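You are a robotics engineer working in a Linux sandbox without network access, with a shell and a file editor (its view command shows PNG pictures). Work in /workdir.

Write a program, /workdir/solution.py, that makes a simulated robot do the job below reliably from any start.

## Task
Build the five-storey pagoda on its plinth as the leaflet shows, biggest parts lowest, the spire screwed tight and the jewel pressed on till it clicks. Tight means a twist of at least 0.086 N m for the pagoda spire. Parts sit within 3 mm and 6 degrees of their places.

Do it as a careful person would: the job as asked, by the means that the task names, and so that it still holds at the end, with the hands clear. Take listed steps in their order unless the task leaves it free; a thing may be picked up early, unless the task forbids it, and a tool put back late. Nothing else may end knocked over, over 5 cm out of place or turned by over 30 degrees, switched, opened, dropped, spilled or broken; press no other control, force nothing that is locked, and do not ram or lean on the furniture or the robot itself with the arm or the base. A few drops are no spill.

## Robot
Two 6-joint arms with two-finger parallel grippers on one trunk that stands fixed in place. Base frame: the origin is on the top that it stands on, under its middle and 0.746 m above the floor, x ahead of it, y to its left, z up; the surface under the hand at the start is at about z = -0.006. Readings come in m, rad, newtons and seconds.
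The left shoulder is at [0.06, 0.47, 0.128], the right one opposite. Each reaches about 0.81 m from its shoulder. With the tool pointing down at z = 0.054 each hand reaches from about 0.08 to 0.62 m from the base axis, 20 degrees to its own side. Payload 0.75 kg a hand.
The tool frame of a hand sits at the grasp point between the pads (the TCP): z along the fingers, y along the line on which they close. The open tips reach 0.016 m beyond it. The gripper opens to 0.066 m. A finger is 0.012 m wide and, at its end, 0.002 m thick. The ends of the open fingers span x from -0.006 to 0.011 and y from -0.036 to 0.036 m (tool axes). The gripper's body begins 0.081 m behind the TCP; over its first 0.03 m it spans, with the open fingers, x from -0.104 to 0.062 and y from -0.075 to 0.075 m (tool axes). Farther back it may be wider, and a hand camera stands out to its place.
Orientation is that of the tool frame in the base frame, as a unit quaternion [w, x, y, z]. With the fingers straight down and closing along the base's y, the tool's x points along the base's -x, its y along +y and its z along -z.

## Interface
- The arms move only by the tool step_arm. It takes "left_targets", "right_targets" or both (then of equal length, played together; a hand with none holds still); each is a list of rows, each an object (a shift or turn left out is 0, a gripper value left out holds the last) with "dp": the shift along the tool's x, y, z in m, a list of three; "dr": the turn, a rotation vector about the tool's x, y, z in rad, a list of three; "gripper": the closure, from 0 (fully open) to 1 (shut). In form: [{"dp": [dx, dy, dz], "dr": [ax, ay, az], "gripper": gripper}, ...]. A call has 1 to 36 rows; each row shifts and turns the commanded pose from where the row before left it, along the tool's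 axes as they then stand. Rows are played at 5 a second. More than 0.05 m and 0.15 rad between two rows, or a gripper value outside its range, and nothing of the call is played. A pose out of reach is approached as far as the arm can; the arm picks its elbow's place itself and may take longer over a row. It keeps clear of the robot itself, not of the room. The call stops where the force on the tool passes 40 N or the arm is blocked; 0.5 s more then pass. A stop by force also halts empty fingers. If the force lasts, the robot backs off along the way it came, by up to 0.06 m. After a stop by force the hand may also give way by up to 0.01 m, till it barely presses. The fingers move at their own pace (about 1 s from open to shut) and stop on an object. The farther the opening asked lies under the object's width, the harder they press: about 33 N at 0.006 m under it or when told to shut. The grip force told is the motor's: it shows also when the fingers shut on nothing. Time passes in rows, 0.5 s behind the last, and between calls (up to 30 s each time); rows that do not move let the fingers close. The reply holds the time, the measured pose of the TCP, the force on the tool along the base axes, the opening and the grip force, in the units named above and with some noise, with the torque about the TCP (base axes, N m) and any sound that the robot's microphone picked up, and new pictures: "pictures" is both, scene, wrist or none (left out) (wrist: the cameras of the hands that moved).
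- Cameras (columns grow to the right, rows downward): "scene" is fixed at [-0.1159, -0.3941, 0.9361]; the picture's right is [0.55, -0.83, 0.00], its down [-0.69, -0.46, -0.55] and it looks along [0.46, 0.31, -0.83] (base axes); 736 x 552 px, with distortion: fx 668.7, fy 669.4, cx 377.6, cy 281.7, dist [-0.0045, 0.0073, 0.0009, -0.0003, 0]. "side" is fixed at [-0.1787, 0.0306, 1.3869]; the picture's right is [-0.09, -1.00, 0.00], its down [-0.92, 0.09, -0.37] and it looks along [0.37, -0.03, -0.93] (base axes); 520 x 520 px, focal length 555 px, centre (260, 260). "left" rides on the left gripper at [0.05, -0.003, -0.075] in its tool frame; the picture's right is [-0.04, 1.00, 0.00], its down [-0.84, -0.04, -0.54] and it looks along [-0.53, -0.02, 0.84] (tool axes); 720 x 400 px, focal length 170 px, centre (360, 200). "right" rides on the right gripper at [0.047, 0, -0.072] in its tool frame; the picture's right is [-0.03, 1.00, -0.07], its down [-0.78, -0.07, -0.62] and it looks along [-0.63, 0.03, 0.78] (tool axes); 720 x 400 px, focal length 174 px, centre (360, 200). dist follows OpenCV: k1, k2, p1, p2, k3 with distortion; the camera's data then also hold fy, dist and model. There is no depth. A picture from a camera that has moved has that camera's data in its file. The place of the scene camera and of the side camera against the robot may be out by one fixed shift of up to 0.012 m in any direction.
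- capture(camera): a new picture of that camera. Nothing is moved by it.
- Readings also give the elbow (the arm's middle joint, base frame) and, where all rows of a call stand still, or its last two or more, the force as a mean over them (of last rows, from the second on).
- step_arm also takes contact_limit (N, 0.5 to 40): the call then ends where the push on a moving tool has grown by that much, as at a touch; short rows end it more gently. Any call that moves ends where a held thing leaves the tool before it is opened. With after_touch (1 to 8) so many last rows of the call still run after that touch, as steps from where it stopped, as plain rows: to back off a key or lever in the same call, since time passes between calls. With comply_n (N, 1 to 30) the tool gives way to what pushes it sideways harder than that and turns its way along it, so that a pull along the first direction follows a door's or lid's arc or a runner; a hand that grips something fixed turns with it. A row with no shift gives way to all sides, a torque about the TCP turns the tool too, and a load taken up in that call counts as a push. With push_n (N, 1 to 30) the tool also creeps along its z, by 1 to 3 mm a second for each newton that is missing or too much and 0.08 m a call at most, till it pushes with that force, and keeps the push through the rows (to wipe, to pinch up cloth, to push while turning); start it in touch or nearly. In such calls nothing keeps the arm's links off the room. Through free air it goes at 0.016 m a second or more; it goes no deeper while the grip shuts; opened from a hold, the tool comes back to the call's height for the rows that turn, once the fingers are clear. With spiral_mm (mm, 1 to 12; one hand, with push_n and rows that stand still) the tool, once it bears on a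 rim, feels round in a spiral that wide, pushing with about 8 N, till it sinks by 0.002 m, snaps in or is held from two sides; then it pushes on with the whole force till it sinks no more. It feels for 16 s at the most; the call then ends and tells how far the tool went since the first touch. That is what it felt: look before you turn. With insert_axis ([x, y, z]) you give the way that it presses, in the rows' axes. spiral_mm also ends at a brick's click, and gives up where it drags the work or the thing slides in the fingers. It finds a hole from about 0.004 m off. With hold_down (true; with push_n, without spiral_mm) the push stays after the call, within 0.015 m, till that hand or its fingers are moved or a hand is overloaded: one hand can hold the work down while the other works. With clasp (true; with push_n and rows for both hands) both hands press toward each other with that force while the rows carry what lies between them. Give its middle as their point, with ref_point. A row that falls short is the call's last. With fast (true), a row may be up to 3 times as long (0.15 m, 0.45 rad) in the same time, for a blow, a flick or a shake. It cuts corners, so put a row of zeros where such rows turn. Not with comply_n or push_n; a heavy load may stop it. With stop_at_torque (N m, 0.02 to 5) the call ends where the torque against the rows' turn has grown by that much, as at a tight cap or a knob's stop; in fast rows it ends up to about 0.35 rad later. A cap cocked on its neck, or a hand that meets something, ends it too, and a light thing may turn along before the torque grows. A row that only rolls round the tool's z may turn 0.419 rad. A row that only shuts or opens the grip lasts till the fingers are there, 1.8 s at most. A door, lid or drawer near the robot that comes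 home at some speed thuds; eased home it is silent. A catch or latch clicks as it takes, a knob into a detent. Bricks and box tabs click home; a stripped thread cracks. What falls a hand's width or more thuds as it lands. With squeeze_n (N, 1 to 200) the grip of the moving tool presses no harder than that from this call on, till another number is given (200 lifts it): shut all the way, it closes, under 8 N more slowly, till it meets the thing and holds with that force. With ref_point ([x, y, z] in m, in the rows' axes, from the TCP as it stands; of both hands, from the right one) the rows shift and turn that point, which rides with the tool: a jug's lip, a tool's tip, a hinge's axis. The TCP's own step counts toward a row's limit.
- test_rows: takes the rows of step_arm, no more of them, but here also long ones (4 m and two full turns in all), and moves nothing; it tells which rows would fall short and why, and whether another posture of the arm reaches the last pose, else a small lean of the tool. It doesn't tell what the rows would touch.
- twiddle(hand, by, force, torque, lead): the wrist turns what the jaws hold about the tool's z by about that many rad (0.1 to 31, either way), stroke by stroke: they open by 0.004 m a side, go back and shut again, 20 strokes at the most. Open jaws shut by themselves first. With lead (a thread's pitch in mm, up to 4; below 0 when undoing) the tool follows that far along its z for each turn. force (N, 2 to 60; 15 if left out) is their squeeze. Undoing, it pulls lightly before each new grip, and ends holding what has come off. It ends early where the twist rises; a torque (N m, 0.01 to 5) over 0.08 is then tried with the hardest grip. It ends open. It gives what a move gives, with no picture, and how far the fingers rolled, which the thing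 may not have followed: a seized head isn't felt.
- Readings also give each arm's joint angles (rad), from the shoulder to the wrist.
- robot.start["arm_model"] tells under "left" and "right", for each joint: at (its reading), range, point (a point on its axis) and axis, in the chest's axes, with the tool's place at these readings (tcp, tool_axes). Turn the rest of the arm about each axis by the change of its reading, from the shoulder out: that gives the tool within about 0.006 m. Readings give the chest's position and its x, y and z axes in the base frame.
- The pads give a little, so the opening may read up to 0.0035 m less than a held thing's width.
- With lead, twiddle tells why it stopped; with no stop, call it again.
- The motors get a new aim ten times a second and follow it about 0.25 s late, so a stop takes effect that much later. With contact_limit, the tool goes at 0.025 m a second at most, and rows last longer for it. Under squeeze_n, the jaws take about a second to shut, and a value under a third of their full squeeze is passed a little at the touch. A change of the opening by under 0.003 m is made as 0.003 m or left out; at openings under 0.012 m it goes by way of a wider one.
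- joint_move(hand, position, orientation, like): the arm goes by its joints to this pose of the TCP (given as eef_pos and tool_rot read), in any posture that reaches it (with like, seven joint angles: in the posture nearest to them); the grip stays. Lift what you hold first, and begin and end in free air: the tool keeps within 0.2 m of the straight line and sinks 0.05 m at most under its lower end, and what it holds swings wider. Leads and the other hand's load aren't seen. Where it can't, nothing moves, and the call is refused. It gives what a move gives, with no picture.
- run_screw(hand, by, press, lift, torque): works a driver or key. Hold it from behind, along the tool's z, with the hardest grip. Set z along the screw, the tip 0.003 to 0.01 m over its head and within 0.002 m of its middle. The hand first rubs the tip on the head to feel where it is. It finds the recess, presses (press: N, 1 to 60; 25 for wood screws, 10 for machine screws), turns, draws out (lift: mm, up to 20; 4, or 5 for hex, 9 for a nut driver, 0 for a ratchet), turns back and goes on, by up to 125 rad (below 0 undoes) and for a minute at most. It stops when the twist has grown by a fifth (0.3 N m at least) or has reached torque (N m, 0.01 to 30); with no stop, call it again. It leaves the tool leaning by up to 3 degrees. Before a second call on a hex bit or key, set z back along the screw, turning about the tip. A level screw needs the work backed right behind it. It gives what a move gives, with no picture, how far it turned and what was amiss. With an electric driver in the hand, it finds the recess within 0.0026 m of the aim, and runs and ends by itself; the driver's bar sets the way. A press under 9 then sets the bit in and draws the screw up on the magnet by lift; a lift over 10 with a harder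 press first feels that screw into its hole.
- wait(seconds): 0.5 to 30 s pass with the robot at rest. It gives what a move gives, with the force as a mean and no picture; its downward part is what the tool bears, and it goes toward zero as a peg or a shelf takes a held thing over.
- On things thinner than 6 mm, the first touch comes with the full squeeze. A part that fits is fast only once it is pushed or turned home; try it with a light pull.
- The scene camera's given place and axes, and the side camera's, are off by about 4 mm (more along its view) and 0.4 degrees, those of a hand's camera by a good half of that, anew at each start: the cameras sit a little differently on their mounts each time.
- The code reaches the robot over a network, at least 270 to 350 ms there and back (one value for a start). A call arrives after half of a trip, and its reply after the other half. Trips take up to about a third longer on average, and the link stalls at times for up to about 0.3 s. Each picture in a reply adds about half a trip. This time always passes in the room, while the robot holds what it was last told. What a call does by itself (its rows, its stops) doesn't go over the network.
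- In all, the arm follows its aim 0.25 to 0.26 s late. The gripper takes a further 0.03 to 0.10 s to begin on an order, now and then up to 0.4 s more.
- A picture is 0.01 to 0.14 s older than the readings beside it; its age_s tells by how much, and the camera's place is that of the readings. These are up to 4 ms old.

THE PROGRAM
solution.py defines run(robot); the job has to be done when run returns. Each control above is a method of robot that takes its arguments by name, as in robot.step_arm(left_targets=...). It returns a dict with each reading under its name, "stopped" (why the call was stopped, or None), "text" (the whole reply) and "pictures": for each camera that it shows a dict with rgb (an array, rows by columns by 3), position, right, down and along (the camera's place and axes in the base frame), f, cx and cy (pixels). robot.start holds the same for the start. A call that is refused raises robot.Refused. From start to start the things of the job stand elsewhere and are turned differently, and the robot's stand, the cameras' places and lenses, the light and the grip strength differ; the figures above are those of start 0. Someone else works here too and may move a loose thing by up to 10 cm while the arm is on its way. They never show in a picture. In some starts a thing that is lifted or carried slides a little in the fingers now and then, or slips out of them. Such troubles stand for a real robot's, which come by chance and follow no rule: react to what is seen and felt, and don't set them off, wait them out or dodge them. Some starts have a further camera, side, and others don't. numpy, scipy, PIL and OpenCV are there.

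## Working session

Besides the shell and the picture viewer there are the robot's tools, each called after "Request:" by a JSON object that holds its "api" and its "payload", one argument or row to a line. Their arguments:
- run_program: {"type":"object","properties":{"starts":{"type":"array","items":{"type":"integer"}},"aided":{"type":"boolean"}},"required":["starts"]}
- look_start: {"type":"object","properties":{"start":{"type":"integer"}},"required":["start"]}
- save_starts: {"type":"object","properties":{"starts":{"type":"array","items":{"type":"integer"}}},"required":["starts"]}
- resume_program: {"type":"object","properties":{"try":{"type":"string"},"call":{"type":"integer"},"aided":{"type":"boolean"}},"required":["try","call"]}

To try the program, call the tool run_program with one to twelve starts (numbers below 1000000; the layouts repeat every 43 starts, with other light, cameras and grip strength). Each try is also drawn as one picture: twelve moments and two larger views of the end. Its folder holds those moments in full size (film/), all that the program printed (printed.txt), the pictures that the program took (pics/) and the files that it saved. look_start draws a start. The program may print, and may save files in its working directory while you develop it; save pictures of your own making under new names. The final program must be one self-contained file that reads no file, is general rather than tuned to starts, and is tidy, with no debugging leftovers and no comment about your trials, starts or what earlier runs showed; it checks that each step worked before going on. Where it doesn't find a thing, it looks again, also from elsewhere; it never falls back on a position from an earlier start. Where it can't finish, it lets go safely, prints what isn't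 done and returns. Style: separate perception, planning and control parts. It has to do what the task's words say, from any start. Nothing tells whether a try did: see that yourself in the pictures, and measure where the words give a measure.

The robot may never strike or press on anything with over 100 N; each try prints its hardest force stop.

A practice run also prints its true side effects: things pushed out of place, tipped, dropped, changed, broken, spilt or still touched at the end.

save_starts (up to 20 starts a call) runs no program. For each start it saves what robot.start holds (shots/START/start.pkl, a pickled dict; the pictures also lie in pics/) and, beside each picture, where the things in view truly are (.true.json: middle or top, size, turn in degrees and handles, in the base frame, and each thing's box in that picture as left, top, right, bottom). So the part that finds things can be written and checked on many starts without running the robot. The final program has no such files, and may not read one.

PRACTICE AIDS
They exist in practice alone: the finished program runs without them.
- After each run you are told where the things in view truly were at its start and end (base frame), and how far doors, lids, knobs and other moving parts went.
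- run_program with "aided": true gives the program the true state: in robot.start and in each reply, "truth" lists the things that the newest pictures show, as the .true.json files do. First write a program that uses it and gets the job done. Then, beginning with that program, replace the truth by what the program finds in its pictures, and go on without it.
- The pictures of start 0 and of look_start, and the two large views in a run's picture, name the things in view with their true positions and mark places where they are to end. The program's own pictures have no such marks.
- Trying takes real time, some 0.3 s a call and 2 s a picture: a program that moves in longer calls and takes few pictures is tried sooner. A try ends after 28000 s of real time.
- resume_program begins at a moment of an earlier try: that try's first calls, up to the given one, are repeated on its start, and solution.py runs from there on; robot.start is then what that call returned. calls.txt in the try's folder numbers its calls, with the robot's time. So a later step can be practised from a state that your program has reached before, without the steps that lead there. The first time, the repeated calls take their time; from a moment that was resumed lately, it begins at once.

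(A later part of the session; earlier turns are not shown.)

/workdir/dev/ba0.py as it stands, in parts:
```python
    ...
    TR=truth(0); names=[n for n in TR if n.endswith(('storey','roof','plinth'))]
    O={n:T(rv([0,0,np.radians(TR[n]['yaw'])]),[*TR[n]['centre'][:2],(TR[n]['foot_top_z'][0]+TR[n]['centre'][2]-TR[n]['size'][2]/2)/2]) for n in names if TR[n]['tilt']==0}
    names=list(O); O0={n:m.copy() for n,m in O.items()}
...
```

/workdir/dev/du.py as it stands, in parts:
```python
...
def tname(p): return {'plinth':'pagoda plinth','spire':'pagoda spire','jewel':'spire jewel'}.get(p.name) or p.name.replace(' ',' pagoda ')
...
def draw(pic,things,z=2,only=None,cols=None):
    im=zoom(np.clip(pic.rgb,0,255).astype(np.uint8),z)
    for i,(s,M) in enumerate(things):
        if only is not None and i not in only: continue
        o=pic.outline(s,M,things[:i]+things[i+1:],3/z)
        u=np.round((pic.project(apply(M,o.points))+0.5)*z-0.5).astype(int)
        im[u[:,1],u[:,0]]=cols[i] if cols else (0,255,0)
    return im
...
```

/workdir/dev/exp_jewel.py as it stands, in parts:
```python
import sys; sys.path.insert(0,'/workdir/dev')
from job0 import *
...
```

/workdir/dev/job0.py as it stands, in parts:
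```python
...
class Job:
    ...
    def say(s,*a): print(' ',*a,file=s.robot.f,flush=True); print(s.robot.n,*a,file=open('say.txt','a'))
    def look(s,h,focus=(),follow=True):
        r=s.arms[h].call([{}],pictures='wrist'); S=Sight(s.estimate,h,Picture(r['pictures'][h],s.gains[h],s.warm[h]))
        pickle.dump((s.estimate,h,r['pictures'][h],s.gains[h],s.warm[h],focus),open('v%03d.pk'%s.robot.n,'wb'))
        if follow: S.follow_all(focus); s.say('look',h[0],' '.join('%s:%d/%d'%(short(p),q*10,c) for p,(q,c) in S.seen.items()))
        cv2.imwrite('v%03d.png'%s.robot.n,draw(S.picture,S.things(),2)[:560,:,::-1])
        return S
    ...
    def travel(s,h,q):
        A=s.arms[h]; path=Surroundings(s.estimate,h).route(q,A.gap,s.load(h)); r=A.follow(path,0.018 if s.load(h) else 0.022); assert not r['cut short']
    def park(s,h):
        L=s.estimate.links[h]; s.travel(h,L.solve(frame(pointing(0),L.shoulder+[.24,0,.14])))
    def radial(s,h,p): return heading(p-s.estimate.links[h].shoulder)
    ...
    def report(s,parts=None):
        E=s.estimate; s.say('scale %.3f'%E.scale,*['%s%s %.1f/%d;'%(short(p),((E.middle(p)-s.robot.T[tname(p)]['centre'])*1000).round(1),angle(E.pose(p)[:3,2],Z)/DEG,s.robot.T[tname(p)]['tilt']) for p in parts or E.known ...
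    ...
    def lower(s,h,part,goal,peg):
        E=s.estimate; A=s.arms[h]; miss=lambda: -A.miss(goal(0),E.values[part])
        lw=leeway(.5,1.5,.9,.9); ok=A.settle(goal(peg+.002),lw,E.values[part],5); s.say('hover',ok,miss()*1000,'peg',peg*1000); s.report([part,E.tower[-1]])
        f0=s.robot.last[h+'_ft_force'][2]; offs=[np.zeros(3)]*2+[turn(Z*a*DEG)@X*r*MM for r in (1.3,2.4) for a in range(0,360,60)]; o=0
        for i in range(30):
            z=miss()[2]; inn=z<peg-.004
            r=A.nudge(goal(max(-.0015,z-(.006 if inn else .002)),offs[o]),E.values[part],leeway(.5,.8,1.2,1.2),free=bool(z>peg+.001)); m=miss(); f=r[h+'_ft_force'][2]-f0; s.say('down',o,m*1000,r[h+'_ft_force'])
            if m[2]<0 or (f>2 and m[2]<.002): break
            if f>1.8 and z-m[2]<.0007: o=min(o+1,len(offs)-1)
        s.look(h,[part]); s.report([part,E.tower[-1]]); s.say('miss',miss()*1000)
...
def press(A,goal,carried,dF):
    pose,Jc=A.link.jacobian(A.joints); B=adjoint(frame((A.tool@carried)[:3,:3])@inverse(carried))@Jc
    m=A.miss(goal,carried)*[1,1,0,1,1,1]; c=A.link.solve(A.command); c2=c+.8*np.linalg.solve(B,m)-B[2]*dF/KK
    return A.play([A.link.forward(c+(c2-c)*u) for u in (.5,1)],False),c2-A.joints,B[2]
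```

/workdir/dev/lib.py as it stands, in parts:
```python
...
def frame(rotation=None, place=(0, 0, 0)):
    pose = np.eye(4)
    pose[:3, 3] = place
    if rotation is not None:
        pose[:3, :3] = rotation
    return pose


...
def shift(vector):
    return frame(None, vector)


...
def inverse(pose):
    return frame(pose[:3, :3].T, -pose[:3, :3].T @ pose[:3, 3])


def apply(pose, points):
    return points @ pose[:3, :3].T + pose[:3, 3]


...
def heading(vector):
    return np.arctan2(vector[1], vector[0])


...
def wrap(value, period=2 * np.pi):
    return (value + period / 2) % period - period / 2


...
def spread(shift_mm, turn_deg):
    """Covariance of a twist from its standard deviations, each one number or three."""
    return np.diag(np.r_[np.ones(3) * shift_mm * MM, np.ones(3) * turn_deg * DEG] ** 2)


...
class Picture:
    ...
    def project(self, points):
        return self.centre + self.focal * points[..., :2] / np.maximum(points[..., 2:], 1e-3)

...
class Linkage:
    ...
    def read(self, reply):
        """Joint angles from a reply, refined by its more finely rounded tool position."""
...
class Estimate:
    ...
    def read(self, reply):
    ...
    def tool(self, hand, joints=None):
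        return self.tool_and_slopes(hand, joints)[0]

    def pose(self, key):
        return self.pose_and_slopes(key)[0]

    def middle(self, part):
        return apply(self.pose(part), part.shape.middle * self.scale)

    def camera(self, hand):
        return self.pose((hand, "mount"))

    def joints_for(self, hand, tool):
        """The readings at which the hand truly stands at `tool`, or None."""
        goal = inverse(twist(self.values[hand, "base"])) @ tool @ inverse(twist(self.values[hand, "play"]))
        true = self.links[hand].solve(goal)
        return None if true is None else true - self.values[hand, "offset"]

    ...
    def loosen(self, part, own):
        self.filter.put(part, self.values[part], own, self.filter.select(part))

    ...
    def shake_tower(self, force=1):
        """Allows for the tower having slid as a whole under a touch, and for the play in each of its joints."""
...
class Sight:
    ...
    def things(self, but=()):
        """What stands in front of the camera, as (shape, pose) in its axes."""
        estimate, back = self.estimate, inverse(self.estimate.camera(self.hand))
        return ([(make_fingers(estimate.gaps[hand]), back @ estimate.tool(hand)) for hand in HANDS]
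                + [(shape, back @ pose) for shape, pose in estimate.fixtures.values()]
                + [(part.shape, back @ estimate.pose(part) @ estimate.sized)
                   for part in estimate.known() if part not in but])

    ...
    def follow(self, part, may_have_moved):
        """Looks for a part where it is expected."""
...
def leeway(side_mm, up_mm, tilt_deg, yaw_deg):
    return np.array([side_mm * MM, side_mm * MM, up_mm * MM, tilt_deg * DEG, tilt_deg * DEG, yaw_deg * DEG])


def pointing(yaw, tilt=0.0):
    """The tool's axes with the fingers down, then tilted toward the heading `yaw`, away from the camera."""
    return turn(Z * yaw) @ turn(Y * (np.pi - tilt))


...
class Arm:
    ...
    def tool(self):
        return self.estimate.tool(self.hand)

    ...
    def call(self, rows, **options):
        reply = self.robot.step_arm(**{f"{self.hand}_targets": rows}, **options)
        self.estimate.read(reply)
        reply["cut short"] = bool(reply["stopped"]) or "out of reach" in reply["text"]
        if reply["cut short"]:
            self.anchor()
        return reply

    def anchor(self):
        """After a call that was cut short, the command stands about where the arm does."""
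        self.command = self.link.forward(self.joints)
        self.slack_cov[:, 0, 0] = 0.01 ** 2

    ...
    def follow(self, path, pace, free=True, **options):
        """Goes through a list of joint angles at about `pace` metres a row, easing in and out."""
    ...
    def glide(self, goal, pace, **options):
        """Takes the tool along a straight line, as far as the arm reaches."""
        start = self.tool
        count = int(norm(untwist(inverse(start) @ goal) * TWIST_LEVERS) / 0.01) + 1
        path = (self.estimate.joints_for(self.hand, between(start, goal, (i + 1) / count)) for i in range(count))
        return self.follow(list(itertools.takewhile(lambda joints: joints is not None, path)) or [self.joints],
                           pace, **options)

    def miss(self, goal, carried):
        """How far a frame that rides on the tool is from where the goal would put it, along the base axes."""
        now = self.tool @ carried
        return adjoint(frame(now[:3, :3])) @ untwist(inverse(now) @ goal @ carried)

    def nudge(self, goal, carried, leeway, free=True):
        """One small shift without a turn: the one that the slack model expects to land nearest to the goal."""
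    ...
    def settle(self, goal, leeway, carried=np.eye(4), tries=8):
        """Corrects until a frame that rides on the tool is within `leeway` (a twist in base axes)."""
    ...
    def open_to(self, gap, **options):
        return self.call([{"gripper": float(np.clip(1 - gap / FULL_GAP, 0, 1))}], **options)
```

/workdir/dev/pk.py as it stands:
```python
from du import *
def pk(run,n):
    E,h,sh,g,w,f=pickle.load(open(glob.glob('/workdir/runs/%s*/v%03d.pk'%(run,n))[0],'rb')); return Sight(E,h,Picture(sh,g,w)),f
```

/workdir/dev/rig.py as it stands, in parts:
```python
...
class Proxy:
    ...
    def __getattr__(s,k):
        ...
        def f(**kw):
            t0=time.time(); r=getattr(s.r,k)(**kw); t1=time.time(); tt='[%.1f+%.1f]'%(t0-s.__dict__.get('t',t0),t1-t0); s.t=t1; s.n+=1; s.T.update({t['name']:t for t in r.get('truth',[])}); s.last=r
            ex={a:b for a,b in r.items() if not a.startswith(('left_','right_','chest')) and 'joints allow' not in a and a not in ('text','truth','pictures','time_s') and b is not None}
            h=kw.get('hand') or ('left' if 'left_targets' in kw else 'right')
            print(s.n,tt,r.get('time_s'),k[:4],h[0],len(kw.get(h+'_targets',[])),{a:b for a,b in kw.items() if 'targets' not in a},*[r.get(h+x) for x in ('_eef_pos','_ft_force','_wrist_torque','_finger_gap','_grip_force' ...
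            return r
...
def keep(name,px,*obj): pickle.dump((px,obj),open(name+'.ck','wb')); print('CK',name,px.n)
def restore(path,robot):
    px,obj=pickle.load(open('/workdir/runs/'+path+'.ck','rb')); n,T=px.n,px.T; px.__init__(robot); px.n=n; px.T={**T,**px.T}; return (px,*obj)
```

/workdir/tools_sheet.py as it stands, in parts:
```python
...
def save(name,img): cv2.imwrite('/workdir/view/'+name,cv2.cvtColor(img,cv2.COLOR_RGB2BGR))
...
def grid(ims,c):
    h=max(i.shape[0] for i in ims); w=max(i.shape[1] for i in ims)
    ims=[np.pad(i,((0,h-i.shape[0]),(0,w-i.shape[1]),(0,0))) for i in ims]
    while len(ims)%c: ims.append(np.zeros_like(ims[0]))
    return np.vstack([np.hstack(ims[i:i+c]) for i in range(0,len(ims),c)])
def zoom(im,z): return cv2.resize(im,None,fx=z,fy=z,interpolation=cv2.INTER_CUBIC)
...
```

```bash
cd /workdir; cut -c1-200 runs/028_start0/say.txt; ls runs/028_start0/*.png
```

```text
546 look r ro4:9/4 ro0:10/0 je:10/0
546 scale 0.996 je[-0.3 -3.3  4.3] 0.7/0; sp[ 0.2 -2.1  4.5] 0.7/0;
546 -60 [ 1.42  0.19  1.44 -1.2   1.43 -1.52]
546 -50 [ 1.4   0.08  1.58 -1.21  1.24 -1.55]
546 -40 [ 1.36 -0.02  1.7  -1.21  1.03 -1.61]
546 -30 [ 1.3  -0.1   1.8  -1.19  0.81 -1.69]
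546 -20 [ 1.22 -0.17  1.88 -1.11  0.58 -1.83]
546 -10 [ 1.12 -0.22  1.92 -0.86  0.34 -2.16]
546 0 None
546 10 [ 0.9  -0.22  1.92  0.9   0.34  2.23]
546 20 [ 0.79 -0.17  1.88  1.16  0.58  1.9 ]
546 30 [ 0.71 -0.1   1.8   1.24  0.81  1.76]
546 40 [ 0.66 -0.02  1.7   1.26  1.03  1.67]
546 50 [0.62 0.08 1.58 1.26 1.24 1.62]
546 60 [0.6  0.19 1.44 1.25 1.43 1.59]
550 look r ro4:9/1 sp:9/0 je:10/0
550 scale 0.996 je[-0.1 -3.4  4.3] 0.6/0; sp[ 0.3 -2.2  4.5] 0.7/0;
557 look r 
559 down 5 [ -0.42  -0.26   6.59  11.81 -10.54   5.61] [-0.5, 1.5, 1.3] {}
560 down 3 [  0.26   0.88   4.59  18.17 -19.65   8.92] [0.5, -0.5, 1.5] {}
561 down 1 [ -0.63   0.16   2.64  15.4  -10.93   9.93] [1.6, 1.6, 0.7] {}
562 down -1 [ -0.44   0.08   1.66  19.48 -17.45  11.13] [0.0, -1.1, 1.7] {}
563 down -3 [  0.16   0.56   0.68  23.73 -18.22  11.87] [0.5, 0.9, 3.5] {}
564 down -5 [  0.5    0.74   0.36  26.73 -21.04  12.94] [0.2, 1.1, 3.5] {}
565 down -7 [  0.16   1.04   0.33  32.68 -19.08  13.25] [-0.5, 0.3, 5.6] {}
566 press [ 0.71 -0.21 -0.08 12.76  6.09 -2.62] [0.4, -0.4, 9.4] 0.0 {} [  0.45  13.6   15.48 -27.26  -5.23   5.36] [-0.02 -0.45 -0.43  0.14 -0.01 -0.  ]
567 press [ 0.96 -0.64 -0.13 -0.44  0.54 -3.52] [-0.9, -0.6, 10.9] 0.0 {} [  1.98  17.9   21.22 -25.61  -3.46   0.45] [-0.02 -0.45 -0.43  0.13 -0.01  0.  ]
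568 press [ 0.94 -0.62 -0.13 -0.71 -7.68 -0.29] [1.5, 0.8, 11.7] 0.0 {} [  4.3   22.11  25.72 -28.62  -2.66   7.65] [-0.02 -0.45 -0.43  0.13 -0.02  0.  ]
569 press [-1.36  0.67 -0.62 -2.3  -0.3   2.69] [1.5, 0.4, 13.9] 0.0 {} [  0.84  26.17  29.84 -29.49  -1.6    4.08] [-0.02 -0.45 -0.43  0.13 -0.02 -0.  ]
570 press [-1.27  0.78 -0.92 -0.29 -3.76  4.22] [0.0, 0.8, 16.3] 0.0 {} [ -0.92  29.67  33.82 -34.84  -0.97   9.65] [-0.02 -0.45 -0.43  0.13 -0.02 -0.  ]
571 press [-1.27  0.72 -1.05  0.91 10.14 -1.01] [0.9, 0.4, 19.8] 0.0 {} [ -2.58  33.68  37.49 -40.47  -0.26  -0.24] [-0.02 -0.45 -0.43  0.13 -0.02 -0.  ]
572 press [-0.5   0.29 -1.09  2.49 -5.49  2.89] [0.3, 1.2, 21.8] 0.0 {} [ -2.25  37.7   40.08 -49.79   0.67  12.71] [-0.02 -0.45 -0.43  0.13 -0.02  0.  ]
573 press [-0.7   0.28 -1.28  2.71 14.2  -3.9 ] [0.1, 1.3, 27.2] 0.0 {} [ -2.27  41.71  42.82 -57.7    1.1    0.48] [-0.02 -0.45 -0.43  0.13 -0.02 -0.  ]
574 press [-0.48  0.23 -1.29  0.47  7.03 -1.65] [-0.3, 1.3, 29.6] 0.0 {} [ -2.42  45.69  47.52 -61.25   1.42  -4.38] [-0.02 -0.45 -0.43  0.13 -0.02  0.  ]
575 press [-0.3   0.16 -1.32 -0.21 -8.13  3.59] [2.2, 2.4, 31.6] 0.0 {} [ -2.3   49.56  52.09 -65.31   1.79   5.85] [-0.02 -0.45 -0.43  0.13 -0.02  0.  ]
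576 [[0.196, 0.216], [0.218, 0.286], [0.279, 0.299]]
577 look r 
579 up [-0.3   1.01 13.32 -2.97 -8.27 12.37] [[0.197, 0.216], [0.218, 0.287], [0.281, 0.299]] {}
runs/028_start0/film.png
runs/028_start0/v546.png
runs/028_start0/v550.png
runs/028_start0/v557.png
runs/028_start0/v558.png
runs/028_start0/v576.png
runs/028_start0/v577.png
runs/028_start0/v579.png
```

```bash
cd /workdir && python3 - <<'E'
import sys; sys.path.insert(0,'dev')
from pk import *
ims=[]
for n in (558,576,579):
    S,f=pk('028',n); E=S.estimate; u=S.picture.project(apply(inverse(E.camera(S.hand)),E.middle(JEWEL))).astype(int)
    ims.append(zoom(np.clip(S.picture.rgb*1.3,0,255).astype(np.uint8)[max(0,u[1]-45):u[1]+35,u[0]-40:u[0]+40],5))
for n in (550,557,577):
    S,f=pk('028',n); E=S.estimate; u=S.picture.project(apply(inverse(E.camera(S.hand)),E.middle(JEWEL))).astype(int)
    ims.append(zoom(np.clip(S.picture.rgb*1.3,0,255).astype(np.uint8)[max(0,u[1]-30):u[1]+70,u[0]-50:u[0]+50],4))
save(grid(ims,3),'a.png') if 0 else None
import inspect; print(inspect.signature(save),inspect.signature(grid))
cv2.imwrite('view/a.png',grid(ims,3)[...,::-1])
E
```

```text
(name, img) (ims, c)
```

View /workdir/view/a.png

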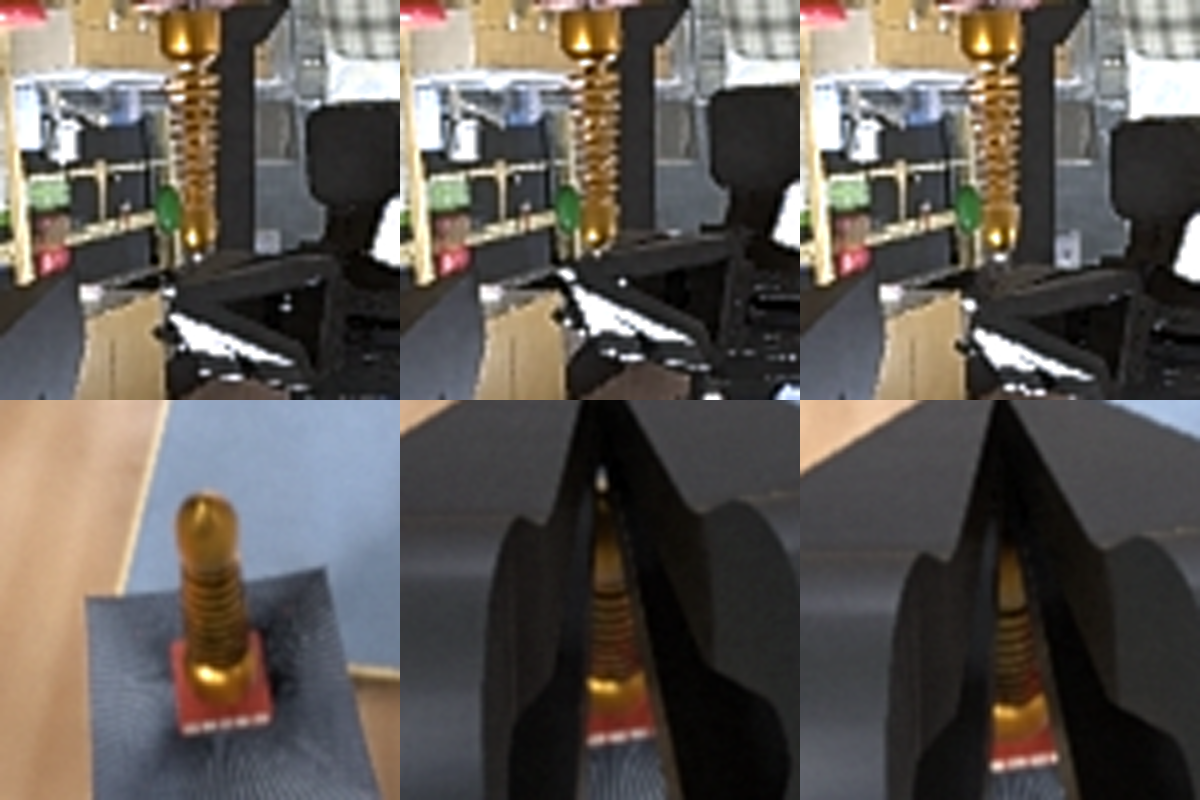

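```bash
cd /workdir
cat > solution.py <<'E'
import sys; sys.path.insert(0,'/workdir/dev')
from job0 import *
def run(robot):
    px,s,k=restore('028_start0/over',robot); px.n=579; E=s.estimate; E.read(robot.start); h='right'; A=s.arms[h]; A.anchor(); part=JEWEL; b=SPIRE
    ex=lambda: {a:b for a,b in px.ex.items() if a!='stops so far'}
    tt=lambda: [(px.T[tname(p)]['foot_top_z'],px.T[tname(p)]['yaw']) for p in (ROOFS[4],SPIRE,JEWEL)]
    yy=lambda: [px.T[tname(p)]['yaw'] for p in [PLINTH]+ROOFS]
    s.park('left')
    rad=s.radial(h,E.middle(b))+np.pi
    A.glide(A.tool@shift(-Z*.03),.02); A.open_to(.05)
    def at(p,hgt,yaw,t): return shift(apply(E.pose(p),Z*hgt))@frame(pointing(yaw,t*DEG))@shift(-np.array([.003,0,.0105]))
    car=shift([.003,0,.0105])
    def pull():
        A.open_to(.05); s.travel(h,E.joints_for(h,at(part,.008,rad,-40)@shift(-Z*.04))); s.look(h); A.glide(at(part,.008,rad,-40),.008); A.settle(at(part,.008,rad,-40),leeway(1,1,2,2),car,3); A.open_to(0,squeeze_n=200)
        T=A.tool; A.glide(shift(Z*.003)@T,.002,free=False); s.look(h,follow=False); s.say('PULL',(A.tool-T)[:3,3]*1000,tt()); A.glide(T,.002,free=False); A.open_to(.05); A.glide(A.tool@shift(-Z*.04),.015)
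    pull()
    t=-30; hg=.027; s.travel(h,E.joints_for(h,at(b,hg,rad,t)@shift(-Z*.03-X*.03))); s.look(h); s.say(tt(),yy())
    A.glide(at(b,hg,rad,t),.012); keep('around',px,s)
    def arc(y0,y1,dz=0,**o): return A.follow([E.joints_for(h,shift(Z*dz)@at(b,hg,rad+y*DEG,t)) for y in np.linspace(y0,y1,int(abs(y1-y0)/5)+2)[1:]],.022,**o)
    t6=lambda r: round(np.array(r[h+'_wrist_torque'])@A.tool[:3,2],3)
    now=lambda: wrap(heading(A.tool[:,1])-np.pi/2-rad)/DEG
    M=lambda: -A.miss(at(b,hg,rad+now()*DEG,t),car)*1000
    hits=0
    for i in range(14):
        r=arc(now(),65); s.say('back',round(now()),M(),t6(r)); A.settle(at(b,hg,rad+65*DEG,t),leeway(1.5,2,2,5),car,2)
        r=A.open_to(0,squeeze_n=27); s.say('shut',M(),A.gap,t6(r))
        r=arc(65,-65,-.001,free=False,stop_at_torque=.1); s.say('STROKE',i,round(now()),M(),r[h+'_ft_force'],r[h+'_wrist_torque'],t6(r),ex())
        if r['stopped'] or abs(t6(r))>.1: s.say('again',[t6(A.call([{}]*3)) for _ in range(2)]); hits+=1
        r=A.open_to(.04); s.say('open',t6(r))
        if i%3==0 or hits: s.look(h); s.say(tt(),yy())
        if hits>=2 and tt()[1][0][0]<.217: break
    keep('tight',px,s)
    tw=lambda: np.array([wrap(heading(E.pose(p)[:,0])-heading(E.pose(PLINTH)[:,0]),np.pi/2)/DEG for p in ROOFS])
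    arc(now(),-5); E.shake_tower(5); s.look(h,ROOFS); s.say('twist',tw(),yy()); A.settle(at(b,hg,rad-5*DEG,t),leeway(1,2,2,5),car,2)
    A.open_to(0,squeeze_n=10); r=arc(now(),now()-tw()[-1]+2,free=False); s.say('turned back',now(),t6(r)); A.open_to(.05); E.shake_tower(5); s.look(h,ROOFS); s.say('twist',tw(),yy(),tt())
    A.glide(A.tool@shift(-Z*.03-X*.03),.015)
    top=lambda: apply(E.pose(part),Z*.0183*E.scale); c=np.array([-.0055,0,.004]); R=pointing(rad+25*DEG,-70*DEG); cr=frame(R.T,c)
    goal=lambda z: frame(R,top()+Z*z)@shift(-c); M=lambda: -A.miss(goal(0),cr)*1000
    for p in (b,part): E.loosen(p,spread([.3,.3,3],.3))
    s.travel(h,E.joints_for(h,goal(.02)@shift(-Z*.03))); s.look(h,[b,part]); s.report([part,b]); A.open_to(0,squeeze_n=200)
    A.glide(goal(.012),.008); A.settle(goal(.006),leeway(.8,2,1.5,1.5),cr,4); keep('over',px,s,k)
    for z in (3,1,-1,-3,-5,-7):
        r=A.nudge(goal(z*MM),cr,leeway(.5,.8,1.2,1.2),free=False); m=M(); s.say('down',z,m,r[h+'_ft_force'],ex())
        if m[2]>z+1 and r[h+'_ft_force'][2]>3.4: break
    for i in range(16):
        r,lead,Bz=press(A,goal(0),cr,3); s.say('press',M(),r[h+'_ft_force'],A.gap,ex())
        if r[h+'_ft_force'][2]>33 or 'heard' in px.ex: break
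    r=A.glide(goal(.015),.004,free=False); A.glide(A.tool@shift(-Z*.03),.02); s.look(h); s.say('up',M(),tt(),ex())
    pull()
E
```

```text
(no output)
```

Request:
{"api": "resume_program", "payload": {
  "try": "028_start0",
  "call": 579,
  "aided": true
}}

```text
start 0: the program crashed; ended at 1336 s after 19 calls; force stops 0; side effects: none; picture: runs/029_start0/film.png
truly, at the start (base frame, m): pagoda plinth middle [0.313, -0.065, 0.008], turned -89.0 degrees; biggest pagoda storey middle [0.258, -0.268, 0.028], turned -180.0 degrees; biggest pagoda roof middle [0.491, 0.251, 0.011], turned -149.0 degrees; big pagoda storey middle [0.357, -0.465, 0.022], turned -5.0 degrees; big pagoda roof middle [0.453, 0.077, 0.011], turned 79.0 degrees; medium pagoda storey middle [0.229, -0.181, 0.025], turned -161.0 degrees; medium pagoda roof middle [0.328, 0.123, 0.011], turned 92.0 degrees; small pagoda storey middle [0.302, -0.363, 0.025], turned -31.0 degrees; small pagoda roof middle [0.342, 0.278, 0.011], turned -4.0 degrees; smallest pagoda storey middle [0.322, -0.23, 0.026], turned -98.0 degrees; smallest pagoda roof middle [0.398, -0.247, 0.01], turned 67.0 degrees; pagoda spire middle [0.41, -0.352, 0.009], turned -177.0 degrees; spire jewel middle [0.208, -0.38, 0.01], turned 172.0 degrees; storey board middle [0.319, -0.31, 0.001], turned -99.0 degrees; roof board middle [0.404, 0.175, -0.002], turned -103.0 degrees
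truly, at the end (base frame, m): pagoda plinth middle [0.313, -0.065, 0.008], turned -89.0 degrees; biggest pagoda roof middle [0.314, -0.065, 0.051], turned -178.0 degrees; big pagoda roof middle [0.313, -0.065, 0.09], turned 2.0 degrees; medium pagoda roof middle [0.314, -0.065, 0.129], turned 92.0 degrees; small pagoda storey middle [0.313, -0.065, 0.162], turned 2.0 degrees; small pagoda roof middle [0.314, -0.065, 0.167], turned -87.0 degrees; smallest pagoda storey middle [0.313, -0.065, 0.202], turned 2.0 degrees; smallest pagoda roof middle [0.313, -0.065, 0.206], turned 92.0 degrees; pagoda spire middle [0.313, -0.065, 0.252], turned 136.0 degrees; spire jewel middle [0.313, -0.065, 0.29], turned -35.0 degrees; storey board middle [0.319, -0.31, 0.001], turned -99.0 degrees; pagoda leaflet middle [0.607, -0.155, 0.126], turned -102.0 degrees; roof board middle [0.404, 0.175, -0.002], turned -103.0 degrees
Traceback (most recent call last):
  File "solution.py", line 17, in run
    t=-30; hg=.027; s.travel(h,E.joints_for(h,at(b,hg,rad,t)@shift(-Z*.03-X*.03))); s.look(h); s.say(tt(),yy())
                    ~~~~~~~~^^^^^^^^^^^^^^^^^^^^^^^^^^^^^^^^^^^^^^^^^^^^^^^^^^^^^^
  File "/workdir/dev/job0.py", line 17, in travel
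    A=s.arms[h]; path=Surroundings(s.estimate,h).route(q,A.gap,s.load(h)); r=A.follow(path,0.018 if s.load(h) else 0.022); assert not r['cut short']
                                                                                                                                  ^^^^^^^^^^^^^^^^^^
AssertionError
```

```bash
cd /workdir; cut -c1-420 runs/029_start0/trace.txt | tail -16; cat runs/029_start0/calls.txt | tail -2 | cut -c1-300
```

```text
585 [0.2+4.8] 1309.3 step r 36 {} [0.2896, -0.09, 0.3524] [-0.3, -0.8, -0.6] [-0.02, 0.06, 0.08] 0.0496 0.0 {'stops so far': '1, the hardest at 41 N'}
586 [0.0+4.7] 1317.3 step r 36 {} [0.2901, -0.093, 0.3279] [-1.1, -1.6, -1.9] [0.03, -0.02, -0.01] 0.0496 0.1 {'stops so far': '1, the hardest at 41 N'}
587 [0.0+1.3] 1319.3 step r 6 {} [0.2899, -0.0922, 0.3298] [-1.0, -1.9, -1.6] [0.06, 0.01, 0.02] 0.0496 0.1 {'stops so far': '1, the hardest at 41 N'}
588 [0.0+1.1] 1320.3 step r 1 {'pictures': 'wrist'} [0.2899, -0.0922, 0.3298] [-0.5, -0.6, -1.1] [0.0, -0.01, 0.03] 0.0496 0.1 {'stops so far': '1, the hardest at 41 N'}
  look r ro4:9/2 ro0:9/0 sp:7/0 je:10/2
589 [0.3+1.7] 1323.2 step r 8 {} [0.3036, -0.0715, 0.2998] [0.1, 0.1, 0.9] [-0.08, 0.03, -0.01] 0.0496 0.1 {'right hand out of reach, approached as far as the arm can': 'row 8 (row 8: joint 6 at its end (1 is at the shoulder); short by 0.003 m and 0.017 rad)', 'stops so far': '1, the hardest at 41 N'}
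590 [0.0+0.7] 1324.4 step r 2 {} [0.3061, -0.0707, 0.2951] [-0.3, -1.1, 0.3] [0.03, -0.01, 0.0] 0.0496 0.0 {'stops so far': '1, the hardest at 41 N'}
591 [0.0+0.7] 1325.7 step r 2 {} [0.3054, -0.0715, 0.2967] [-0.4, -1.9, -1.8] [0.11, -0.06, 0.0] 0.0496 0.0 {'stops so far': '1, the hardest at 41 N'}
592 [0.0+3.0] 1327.3 step r 1 {'squeeze_n': 200} [0.3059, -0.0705, 0.2977] [0.4, -0.1, -0.1] [-0.07, 0.07, -0.02] 0.012 32.7 {'stops so far': '1, the hardest at 41 N'}
593 [0.0+6.0] 1328.9 step r 4 {} [0.3056, -0.0702, 0.2988] [-0.4, -1.8, -2.9] [0.07, -0.11, 0.0] 0.012 32.7 {'stops so far': '1, the hardest at 41 N'}
594 [0.0+4.0] 1329.9 step r 1 {'pictures': 'wrist'} [0.3056, -0.0702, 0.2988] [0.4, -1.1, -2.6] [0.08, -0.05, 0.01] 0.012 33.2 {'stops so far': '1, the hardest at 41 N'}
  PULL [-0.35  0.34  1.1 ] [([0.197, 0.216], 92.0), ([0.218, 0.287], 136.0), ([0.282, 0.3], -35.0)]
595 [0.2+5.3] 1331.5 step r 2 {} [0.3062, -0.0695, 0.2978] [0.9, 2.1, 1.9] [-0.04, 0.06, 0.0] 0.012 33.1 {'stops so far': '1, the hardest at 41 N'}
596 [0.0+3.1] 1332.9 step r 1 {} [0.3066, -0.0703, 0.2973] [0.7, -0.5, -0.4] [0.07, -0.03, 0.01] 0.05 0.1 {'stops so far': '1, the hardest at 41 N'}
597 [0.0+1.1] 1334.7 step r 5 {} [0.2916, -0.0914, 0.3251] [0.7, 1.5, -1.1] [0.12, -0.05, -0.01] 0.05 0.0 {'stops so far': '1, the hardest at 41 N'}
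598 [0.0+0.8] 1335.9 step r 4 {} [0.2891, -0.0948, 0.3073] [0.0, 0.1, 1.6] [0.03, 0.01, 0.0] 0.05 0.0 {'right hand out of reach, approached as far as the arm can': 'row 2 (row 2: joint 6 at its end (1 is at the shoulder); short by 0.011 m and 0.035 rad)', 'stops so far': '1, the hardest at 41 N'}
597 1334.7 s step_arm
598 1335.9 s step_arm
```

```bash
cd /workdir
python3 - <<'E'
s=open('solution.py').read()
s=s.replace("rad=s.radial(h,E.middle(b))+np.pi","rad=s.radial(h,E.middle(b)); up=rad+np.pi+25*DEG")
s=s.replace("at(part,.008,rad,-40)","at(part,.008,up,-50)").replace("t=-30; hg=.027; s.travel(h,E.joints_for(h,at(b,hg,rad,t)@shift(-Z*.03-X*.03)))","t=30; hg=.027; s.travel(h,E.joints_for(h,at(b,hg,rad,t)@shift(-Z*.03+X*.02)))")
s=s.replace("A.glide(A.tool@shift(-Z*.03-X*.03),.015)","A.glide(A.tool@shift(-Z*.04+X*.03),.015)").replace("R=pointing(rad+25*DEG,-70*DEG)","R=pointing(up,-70*DEG)").replace("A.glide(shift(Z*.003)@T","A.glide(shift(Z*.004)@T")
open('solution.py','w').write(s)
E
```

```text
(no output)
```

Request:
{"api": "resume_program", "payload": {
  "try": "028_start0",
  "call": 579,
  "aided": true
}}

```text
start 0: the program ran to its end; ended at 1763 s after 154 calls; force stops 0; side effects: none; picture: runs/030_start0/film.png
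truly, at the start (base frame, m): pagoda plinth middle [0.313, -0.065, 0.008], turned -89.0 degrees; biggest pagoda storey middle [0.258, -0.268, 0.028], turned -180.0 degrees; biggest pagoda roof middle [0.491, 0.251, 0.011], turned -149.0 degrees; big pagoda storey middle [0.357, -0.465, 0.022], turned -5.0 degrees; big pagoda roof middle [0.453, 0.077, 0.011], turned 79.0 degrees; medium pagoda storey middle [0.229, -0.181, 0.025], turned -161.0 degrees; medium pagoda roof middle [0.328, 0.123, 0.011], turned 92.0 degrees; small pagoda storey middle [0.302, -0.363, 0.025], turned -31.0 degrees; small pagoda roof middle [0.342, 0.278, 0.011], turned -4.0 degrees; smallest pagoda storey middle [0.322, -0.23, 0.026], turned -98.0 degrees; smallest pagoda roof middle [0.398, -0.247, 0.01], turned 67.0 degrees; pagoda spire middle [0.41, -0.352, 0.009], turned -177.0 degrees; spire jewel middle [0.208, -0.38, 0.01], turned 172.0 degrees; storey board middle [0.319, -0.31, 0.001], turned -99.0 degrees; roof board middle [0.404, 0.175, -0.002], turned -103.0 degrees
truly, at the end (base frame, m): pagoda plinth middle [0.313, -0.065, 0.008], turned -89.0 degrees; biggest pagoda roof middle [0.313, -0.065, 0.051], turned 178.0 degrees; big pagoda roof middle [0.313, -0.065, 0.09], turned -3.0 degrees; medium pagoda storey middle [0.313, -0.065, 0.123], turned -91.0 degrees; medium pagoda roof middle [0.313, -0.065, 0.129], turned 89.0 degrees; small pagoda storey middle [0.392, -0.083, 0.083], turned -171.0 degrees; small pagoda roof middle [0.386, -0.081, 0.078], turned -95.0 degrees; smallest pagoda storey middle [0.418, -0.055, 0.03], turned 179.0 degrees; smallest pagoda roof middle [0.422, -0.055, 0.028], turned 90.0 degrees; pagoda spire middle [0.461, -0.055, 0.01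], turned -88.0 degrees; spire jewel middle [0.387, -0.028, 0.0], turned 65.0 degrees; storey board middle [0.319, -0.31, 0.001], turned -99.0 degrees; pagoda leaflet middle [0.607, -0.155, 0.126], turned -102.0 degrees; roof board middle [0.404, 0.175, -0.002], turned -103.0 degrees
CK around 600
CK tight 681
CK over 697
```

```bash
cd /workdir; cut -c1-190 runs/030_start0/say.txt | grep -v " look r"
```

```text
593 PULL [0.41 0.34 2.45] [([0.197, 0.216], 92.0), ([0.218, 0.287], 136.0), ([0.283, 0.301], -35.0)]
599 [([0.197, 0.216], 92.0), ([0.218, 0.287], 136.0), ([0.281, 0.299], -32.0)] [-89.0, -178.0, 2.0, 92.0, -87.0, 92.0]
601 back 65 [ 0.46  0.08  0.58 -1.4  -3.91 -0.  ] -0.032
602 shut [ 0.81  0.16  1.25  6.01 -2.31  0.01] 0.0162 0.05
604 STROKE 0 -64 [-0.6   0.65  0.15  0.88 -0.87 -0.  ] [-2.1, -4.6, -0.6] [0.05, 0.02, 0.05] -0.02 {}
605 open -0.01
606 [([0.197, 0.216], 87.0), ([0.218, 0.286], 8.0), ([0.281, 0.299], -160.0)] [-89.0, -179.0, 1.0, 90.0, -89.0, 87.0]
608 back 65 [ 0.2  -0.5  -0.24  4.93  0.35  0.01] 0.034
609 shut [ 0.08 -0.66 -0.2   4.21  0.82  0.  ] 0.0164 0.047
611 STROKE 1 -65 [-1.49  1.11 -0.39 -5.61  0.25  0.  ] [-0.8, -2.8, -0.1] [0.01, -0.04, 0.1] -0.079 {}
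612 open -0.044
614 back 65 [ 0.12  0.36  0.09  2.45  1.66 -0.  ] 0.03
615 shut [0.39 0.59 0.33 2.53 1.2  0.  ] 0.0164 0.002
617 STROKE 2 -65 [-1.11  0.56 -0.37 -7.13  1.27 -0.  ] [-0.9, -4.2, 0.4] [0.06, -0.03, 0.07] -0.029 {}
618 open -0.004
620 back 65 [-0.24 -0.63  0.82 -4.17  0.15  0.  ] -0.032
621 shut [-0.17 -0.53  1.26  0.65  0.25  0.  ] 0.016 0.004
623 STROKE 3 -64 [-1.17  0.89  0.76 -0.33 -1.68  0.  ] [-0.7, -3.4, 0.2] [0.07, -0.05, 0.05] -0.005 {}
624 open 0.037
625 [([0.197, 0.216], 86.0), ([0.217, 0.286], -21.0), ([0.28, 0.298], 171.0)] [-89.0, -180.0, 0.0, 89.0, -91.0, 86.0]
627 back 65 [-0.53  0.09  0.25  1.78 -0.2   0.  ] -0.01
628 shut [-0.01  0.3   0.55  2.45  3.1  -0.  ] 0.0162 0.03
630 STROKE 4 -65 [-1.01  0.44  0.15 -1.96 -4.09  0.  ] [0.3, -2.8, -0.4] [0.17, -0.04, 0.05] 0.044 {}
631 open -0.035
633 back 65 [-0.07 -0.52 -0.32 -0.51  2.36 -0.  ] 0.013
634 shut [-0.07 -0.52 -0.32 -0.51  2.36 -0.  ] 0.0164 0.037
636 STROKE 5 -64 [-0.54  0.89 -0.68 -2.47 -3.26  0.  ] [-1.2, -4.2, -0.5] [0.0, 0.0, 0.1] -0.086 {}
637 open -0.008
639 back 65 [ 0.52  0.79 -0.66 -7.38 -3.16  0.01] -0.013
640 shut [ 0.69  0.98  0.11 -0.91 -0.29  0.  ] 0.0164 -0.012
642 STROKE 6 -65 [-0.71  0.08 -0.12  5.75 -1.54 -0.  ] [-0.5, -4.2, 0.8] [0.1, -0.05, 0.08] -0.017 {}
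643 open -0.006
644 [([0.197, 0.216], 84.0), ([0.216, 0.285], -49.0), ([0.279, 0.297], 142.0)] [-89.0, 180.0, -1.0, 87.0, -92.0, 84.0]
646 back 65 [ 0.22 -0.64  0.39 -0.3  -0.19  0.  ] 0.015
647 shut [ 1.   -0.62  0.56  6.29  1.67  0.01] 0.0162 -0.006
649 STROKE 7 -65 [-1.17  0.5   0.01  2.11 -2.36 -0.  ] [-1.2, -4.5, 0.3] [0.01, 0.01, 0.04] -0.03 {}
650 open -0.003
652 back 65 [ 0.53  0.17  0.3   5.42 -0.77  0.01] -0.018
653 shut [ 0.19 -0.15 -0.37  4.22 -1.    0.  ] 0.0164 -0.022
655 STROKE 8 -65 [-1.01  0.3  -0.79 -3.29 -0.67  0.  ] [-0.9, -3.8, 1.3] [-0.02, 0.01, 0.07] -0.071 {}
656 open 0.029
658 back 65 [-0.73 -0.42  0.61  1.85 -0.83  0.  ] -0.01
659 shut [-0.07 -0.14  0.52  3.44  1.45  0.  ] 0.016 -0.042
661 STROKE 9 -65 [-0.53  0.37  0.35 -0.24 -1.79  0.  ] [-0.7, -3.6, 0.3] [0.08, -0.08, 0.11] -0.051 {}
662 open -0.027
663 [([0.197, 0.216], 83.0), ([0.216, 0.284], -76.0), ([0.278, 0.297], 116.0)] [-89.0, 179.0, -1.0, 87.0, -94.0, 83.0]
665 back 65 [-0.38 -0.34 -0.87 -0.93  1.44 -0.  ] 0.015
666 shut [-0.36 -0.31 -0.9   0.19 -0.19  0.  ] 0.0164 0.049
667 STROKE 10 35 [-1.02 -0.28 -0.78 -0.64 -9.2  -0.  ] [-1.8, -2.3, -0.8] [0.04, -0.12, 0.01] -0.069 {'stopped': 'stopped in row 17 (right hand): the torque grew by the amount asked; the com
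669 again [np.float64(-0.059), np.float64(-0.061)]
670 open -0.013
671 [([0.197, 0.216], 81.0), ([0.216, 0.284], -98.0), ([0.278, 0.297], 94.0)] [-89.0, 179.0, -3.0, 85.0, -96.0, 81.0]
672 back 65 [ 1.55  0.71 -1.31 -3.87  9.98 -0.01] 0.026
675 shut [  0.38  -0.56  -0.22 -10.54  17.4   -0.  ] 0.0164 -0.009
677 STROKE 11 -59 [-4.39  1.65  2.53  9.89 -8.53 -0.04] [-1.0, 0.7, -0.1] [0.03, -0.01, 0.02] -0.002 {'stopped': 'stopped in row 6 (right hand): the held thing left the tool; the commanded p
679 again [np.float64(0.012), np.float64(0.06)]
680 open 0.024
681 [([-0.013, 0.069], 90.0), ([-0.015, 0.035], -88.0), ([-0.009, 0.009], 65.0)] [-89.0, 178.0, -3.0, 89.0, -95.0, 90.0]
683 twist [-0.37 -0.53 -1.21 -0.65 -0.53] [-89.0, 178.0, -3.0, 89.0, -95.0, 90.0]
687 turned back -1.979210594764499 0.013
689 twist [-0.37 -0.55 -1.23 -0.66 -0.54] [-89.0, 178.0, -3.0, 89.0, -95.0, 90.0] [([-0.013, 0.069], 90.0), ([-0.015, 0.035], -88.0), ([-0.009, 0.009], 65.0)]
693 scale 0.996 je[-74.1 -37.5 292.3] 0.4/90; sp[-148.   -10.8  245.2] 0.3/115;
698 down 3 [-0.66  0.18  3.38 16.87 -8.19  6.56] [-0.4, -0.3, 1.2] {}
699 down 1 [-0.62 -0.93  0.42  2.92  3.7   1.71] [-0.3, 0.8, -0.5] {}
700 down -1 [  0.84  -0.07   0.1   13.54 -13.08   7.84] [0.3, 0.4, 1.9] {}
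701 down -3 [-0.6   0.2  -2.23 11.04 -8.42  7.91] [1.7, 1.3, 0.5] {}
702 down -5 [ -0.12  -0.26  -5.2   13.39 -13.03   9.95] [0.0, 0.2, 1.9] {}
703 down -7 [ 0.07 -0.07 -7.49  8.52 -3.46  7.82] [-1.6, -1.6, -0.5] {}
704 press [ 1.02 -1.06 -9.51 -1.84  4.44 -0.55] [-1.5, -1.2, -0.2] 0.0 {}
705 press [  0.09   1.   -12.48  -5.79   0.4    0.99] [1.3, 0.5, 1.7] 0.0 {}
706 press [ -0.86  -0.06 -17.21 -13.12   2.43   2.89] [0.0, 0.1, 0.4] 0.0 {}
707 press [ -0.78   1.14 -22.8  -15.45   7.18   3.92] [-0.9, -0.8, 0.5] 0.0 {}
708 press [ -1.65   0.7  -27.73 -14.79   8.76   7.77] [-0.4, -0.5, 0.9] 0.0 {}
709 press [ -2.03   0.6  -32.63  -9.94   9.5    6.61] [0.1, -0.2, 1.2] 0.0 {}
710 press [ -0.53  -0.52 -37.31 -12.66   1.8    5.47] [-0.1, 0.7, 2.3] 0.0 {}
711 press [  0.11  -2.28 -43.71 -14.34  10.45  -6.75] [0.5, 0.9, 1.1] 0.0 {}
712 press [ -0.02  -1.43 -46.34 -11.43  -0.53  -5.44] [1.6, 0.4, 2.0] 0.0 {}
713 press [ -0.14   0.63 -51.56 -12.78   3.65   1.91] [-0.8, 0.5, 0.9] 0.0 {}
714 press [ -1.33  -0.07 -57.28 -12.95   3.64   4.04] [0.1, 0.2, 1.4] 0.0 {}
715 press [ -1.79  -0.25 -62.02 -11.57   4.16   4.78] [-0.3, 0.2, 0.2] 0.0 {}
716 press [ -2.12  -0.38 -67.52 -12.28   4.49   7.19] [0.4, 0.2, 1.4] 0.0 {}
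717 press [ -1.27   0.51 -71.74 -11.38   9.09   4.77] [0.4, -0.6, 0.9] 0.0 {}
718 press [ -0.87  -1.17 -77.65  -6.82   8.85  -6.21] [0.2, 1.4, 0.9] 0.0 {}
719 press [  0.09  -0.47 -81.8   -9.46   3.54  -3.97] [-0.1, -0.1, 0.9] 0.0 {}
723 up [ -5.46 -29.    23.98  -3.53   4.49   8.56] [([-0.013, 0.069], 90.0), ([-0.015, 0.035], -88.0), ([-0.009, 0.009], 65.0)] {}
730 PULL [0.01 0.18 2.08] [([-0.013, 0.069], 90.0), ([-0.015, 0.035], -88.0), ([-0.009, 0.009], 65.0)]
```

```bash
cd /workdir && grep -E "^6(6[4-9]|7[0-7]) " runs/030_start0/trace.txt | sed "s/'stops so far': '1, the hardest at 41 N'//" | cut -c1-400; grep "^671" runs/030_start0/say.txt; python3 - <<'E'
import sys; sys.path.insert(0,'dev')
from pk import *
ims=[]
for n in (663,671):
    S,f=pk('030',n); ims.append(draw(S.picture,S.things(),2)[:600,420:1020])
cv2.imwrite('view/a.png',grid(ims,2)[...,::-1])
E
```

```text
664 [0.5+5.1] 1618.3 step r 36 {} [0.3126, -0.0643, 0.2552] [-2.6, -2.3, -1.4] [0.05, -0.1, -0.04] 0.04 0.0 {}
665 [0.0+1.7] 1620.9 step r 9 {} [0.3135, -0.0648, 0.2567] [-3.1, -2.8, -2.3] [0.06, -0.05, -0.06] 0.04 0.1 {}
666 [0.0+3.4] 1622.5 step r 1 {'squeeze_n': 27} [0.3136, -0.0647, 0.2567] [-1.1, -1.2, 0.2] [-0.07, 0.03, -0.02] 0.0164 24.6 {}
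667 [0.1+34.5] 1628.6 step r 36 {'stop_at_torque': 0.1} [0.3113, -0.0652, 0.2566] [-1.8, -2.3, -0.8] [0.04, -0.12, 0.01] 0.0164 25.0 {'stopped': 'stopped in row 17 (right hand): the torque grew by the amount asked; the commanded pose is now the measured one', , 'stopped in row 17 (right hand)': 'the torque grew by the amount asked; the commanded pose is now the measured one'}
668 [0.0+8.1] 1630.0 step r 3 {} [0.3113, -0.0652, 0.2566] [-2.0, -2.6, -2.9] [0.02, -0.1, 0.01] 0.0164 24.9 {}
669 [0.0+8.0] 1631.4 step r 3 {} [0.3113, -0.0653, 0.2566] [-2.3, -2.5, -1.5] [0.06, -0.12, 0.0] 0.0164 23.9 {}
670 [0.0+4.9] 1632.8 step r 1 {} [0.3113, -0.0653, 0.2566] [-2.1, -1.0, -2.2] [0.06, -0.06, -0.02] 0.0402 0.0 {}
671 [0.0+1.2] 1633.9 step r 1 {'pictures': 'wrist'} [0.3113, -0.0653, 0.2566] [-1.3, -1.3, -1.9] [0.08, -0.06, -0.05] 0.0402 0.1 {}
672 [0.5+2.5] 1637.7 step r 12 {} [0.3153, -0.0636, 0.2561] [-2.8, -3.8, -2.7] [0.02, -0.07, -0.07] 0.0402 0.1 {}
673 [0.0+0.8] 1638.9 step r 2 {} [0.3159, -0.0645, 0.2562] [-0.5, 0.1, -1.4] [0.05, -0.07, -0.06] 0.0402 0.1 {}
674 [0.0+0.8] 1640.1 step r 2 {} [0.315, -0.0654, 0.2568] [-0.7, -0.8, -1.9] [0.05, -0.09, -0.07] 0.0402 0.1 {}
675 [0.0+4.6] 1641.9 step r 1 {'squeeze_n': 27} [0.3142, -0.065, 0.2572] [2.0, 1.6, 0.3] [-0.02, 0.07, 0.05] 0.0164 24.8 {}
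676 [0.0+71.4] 1654.0 step r 36 {'stop_at_torque': 0.1} [0.3034, -0.0623, 0.2553] [-1.4, -2.2, -1.9] [-0.02, 0.06, 0.06] 0.0144 33.2 {}
677 [0.0+13.8] 1657.1 step r 10 {'stop_at_torque': 0.1} [0.3032, -0.0612, 0.2551] [-1.0, 0.7, -0.1] [0.03, -0.01, 0.02] 0.0 5.5 {'stopped': 'stopped in row 6 (right hand): the held thing left the tool; the commanded pose is now the measured one', 'heard': 'thud, thud', , 'stopped in row 6 (right hand)': 'the held thing left the tool; the commanded pose is now the measured one'}
671 look r sp:7/11 je:9/2
671 [([0.197, 0.216], 81.0), ([0.216, 0.284], -98.0), ([0.278, 0.297], 94.0)] [-89.0, 179.0, -3.0, 85.0, -96.0, 81.0]
```

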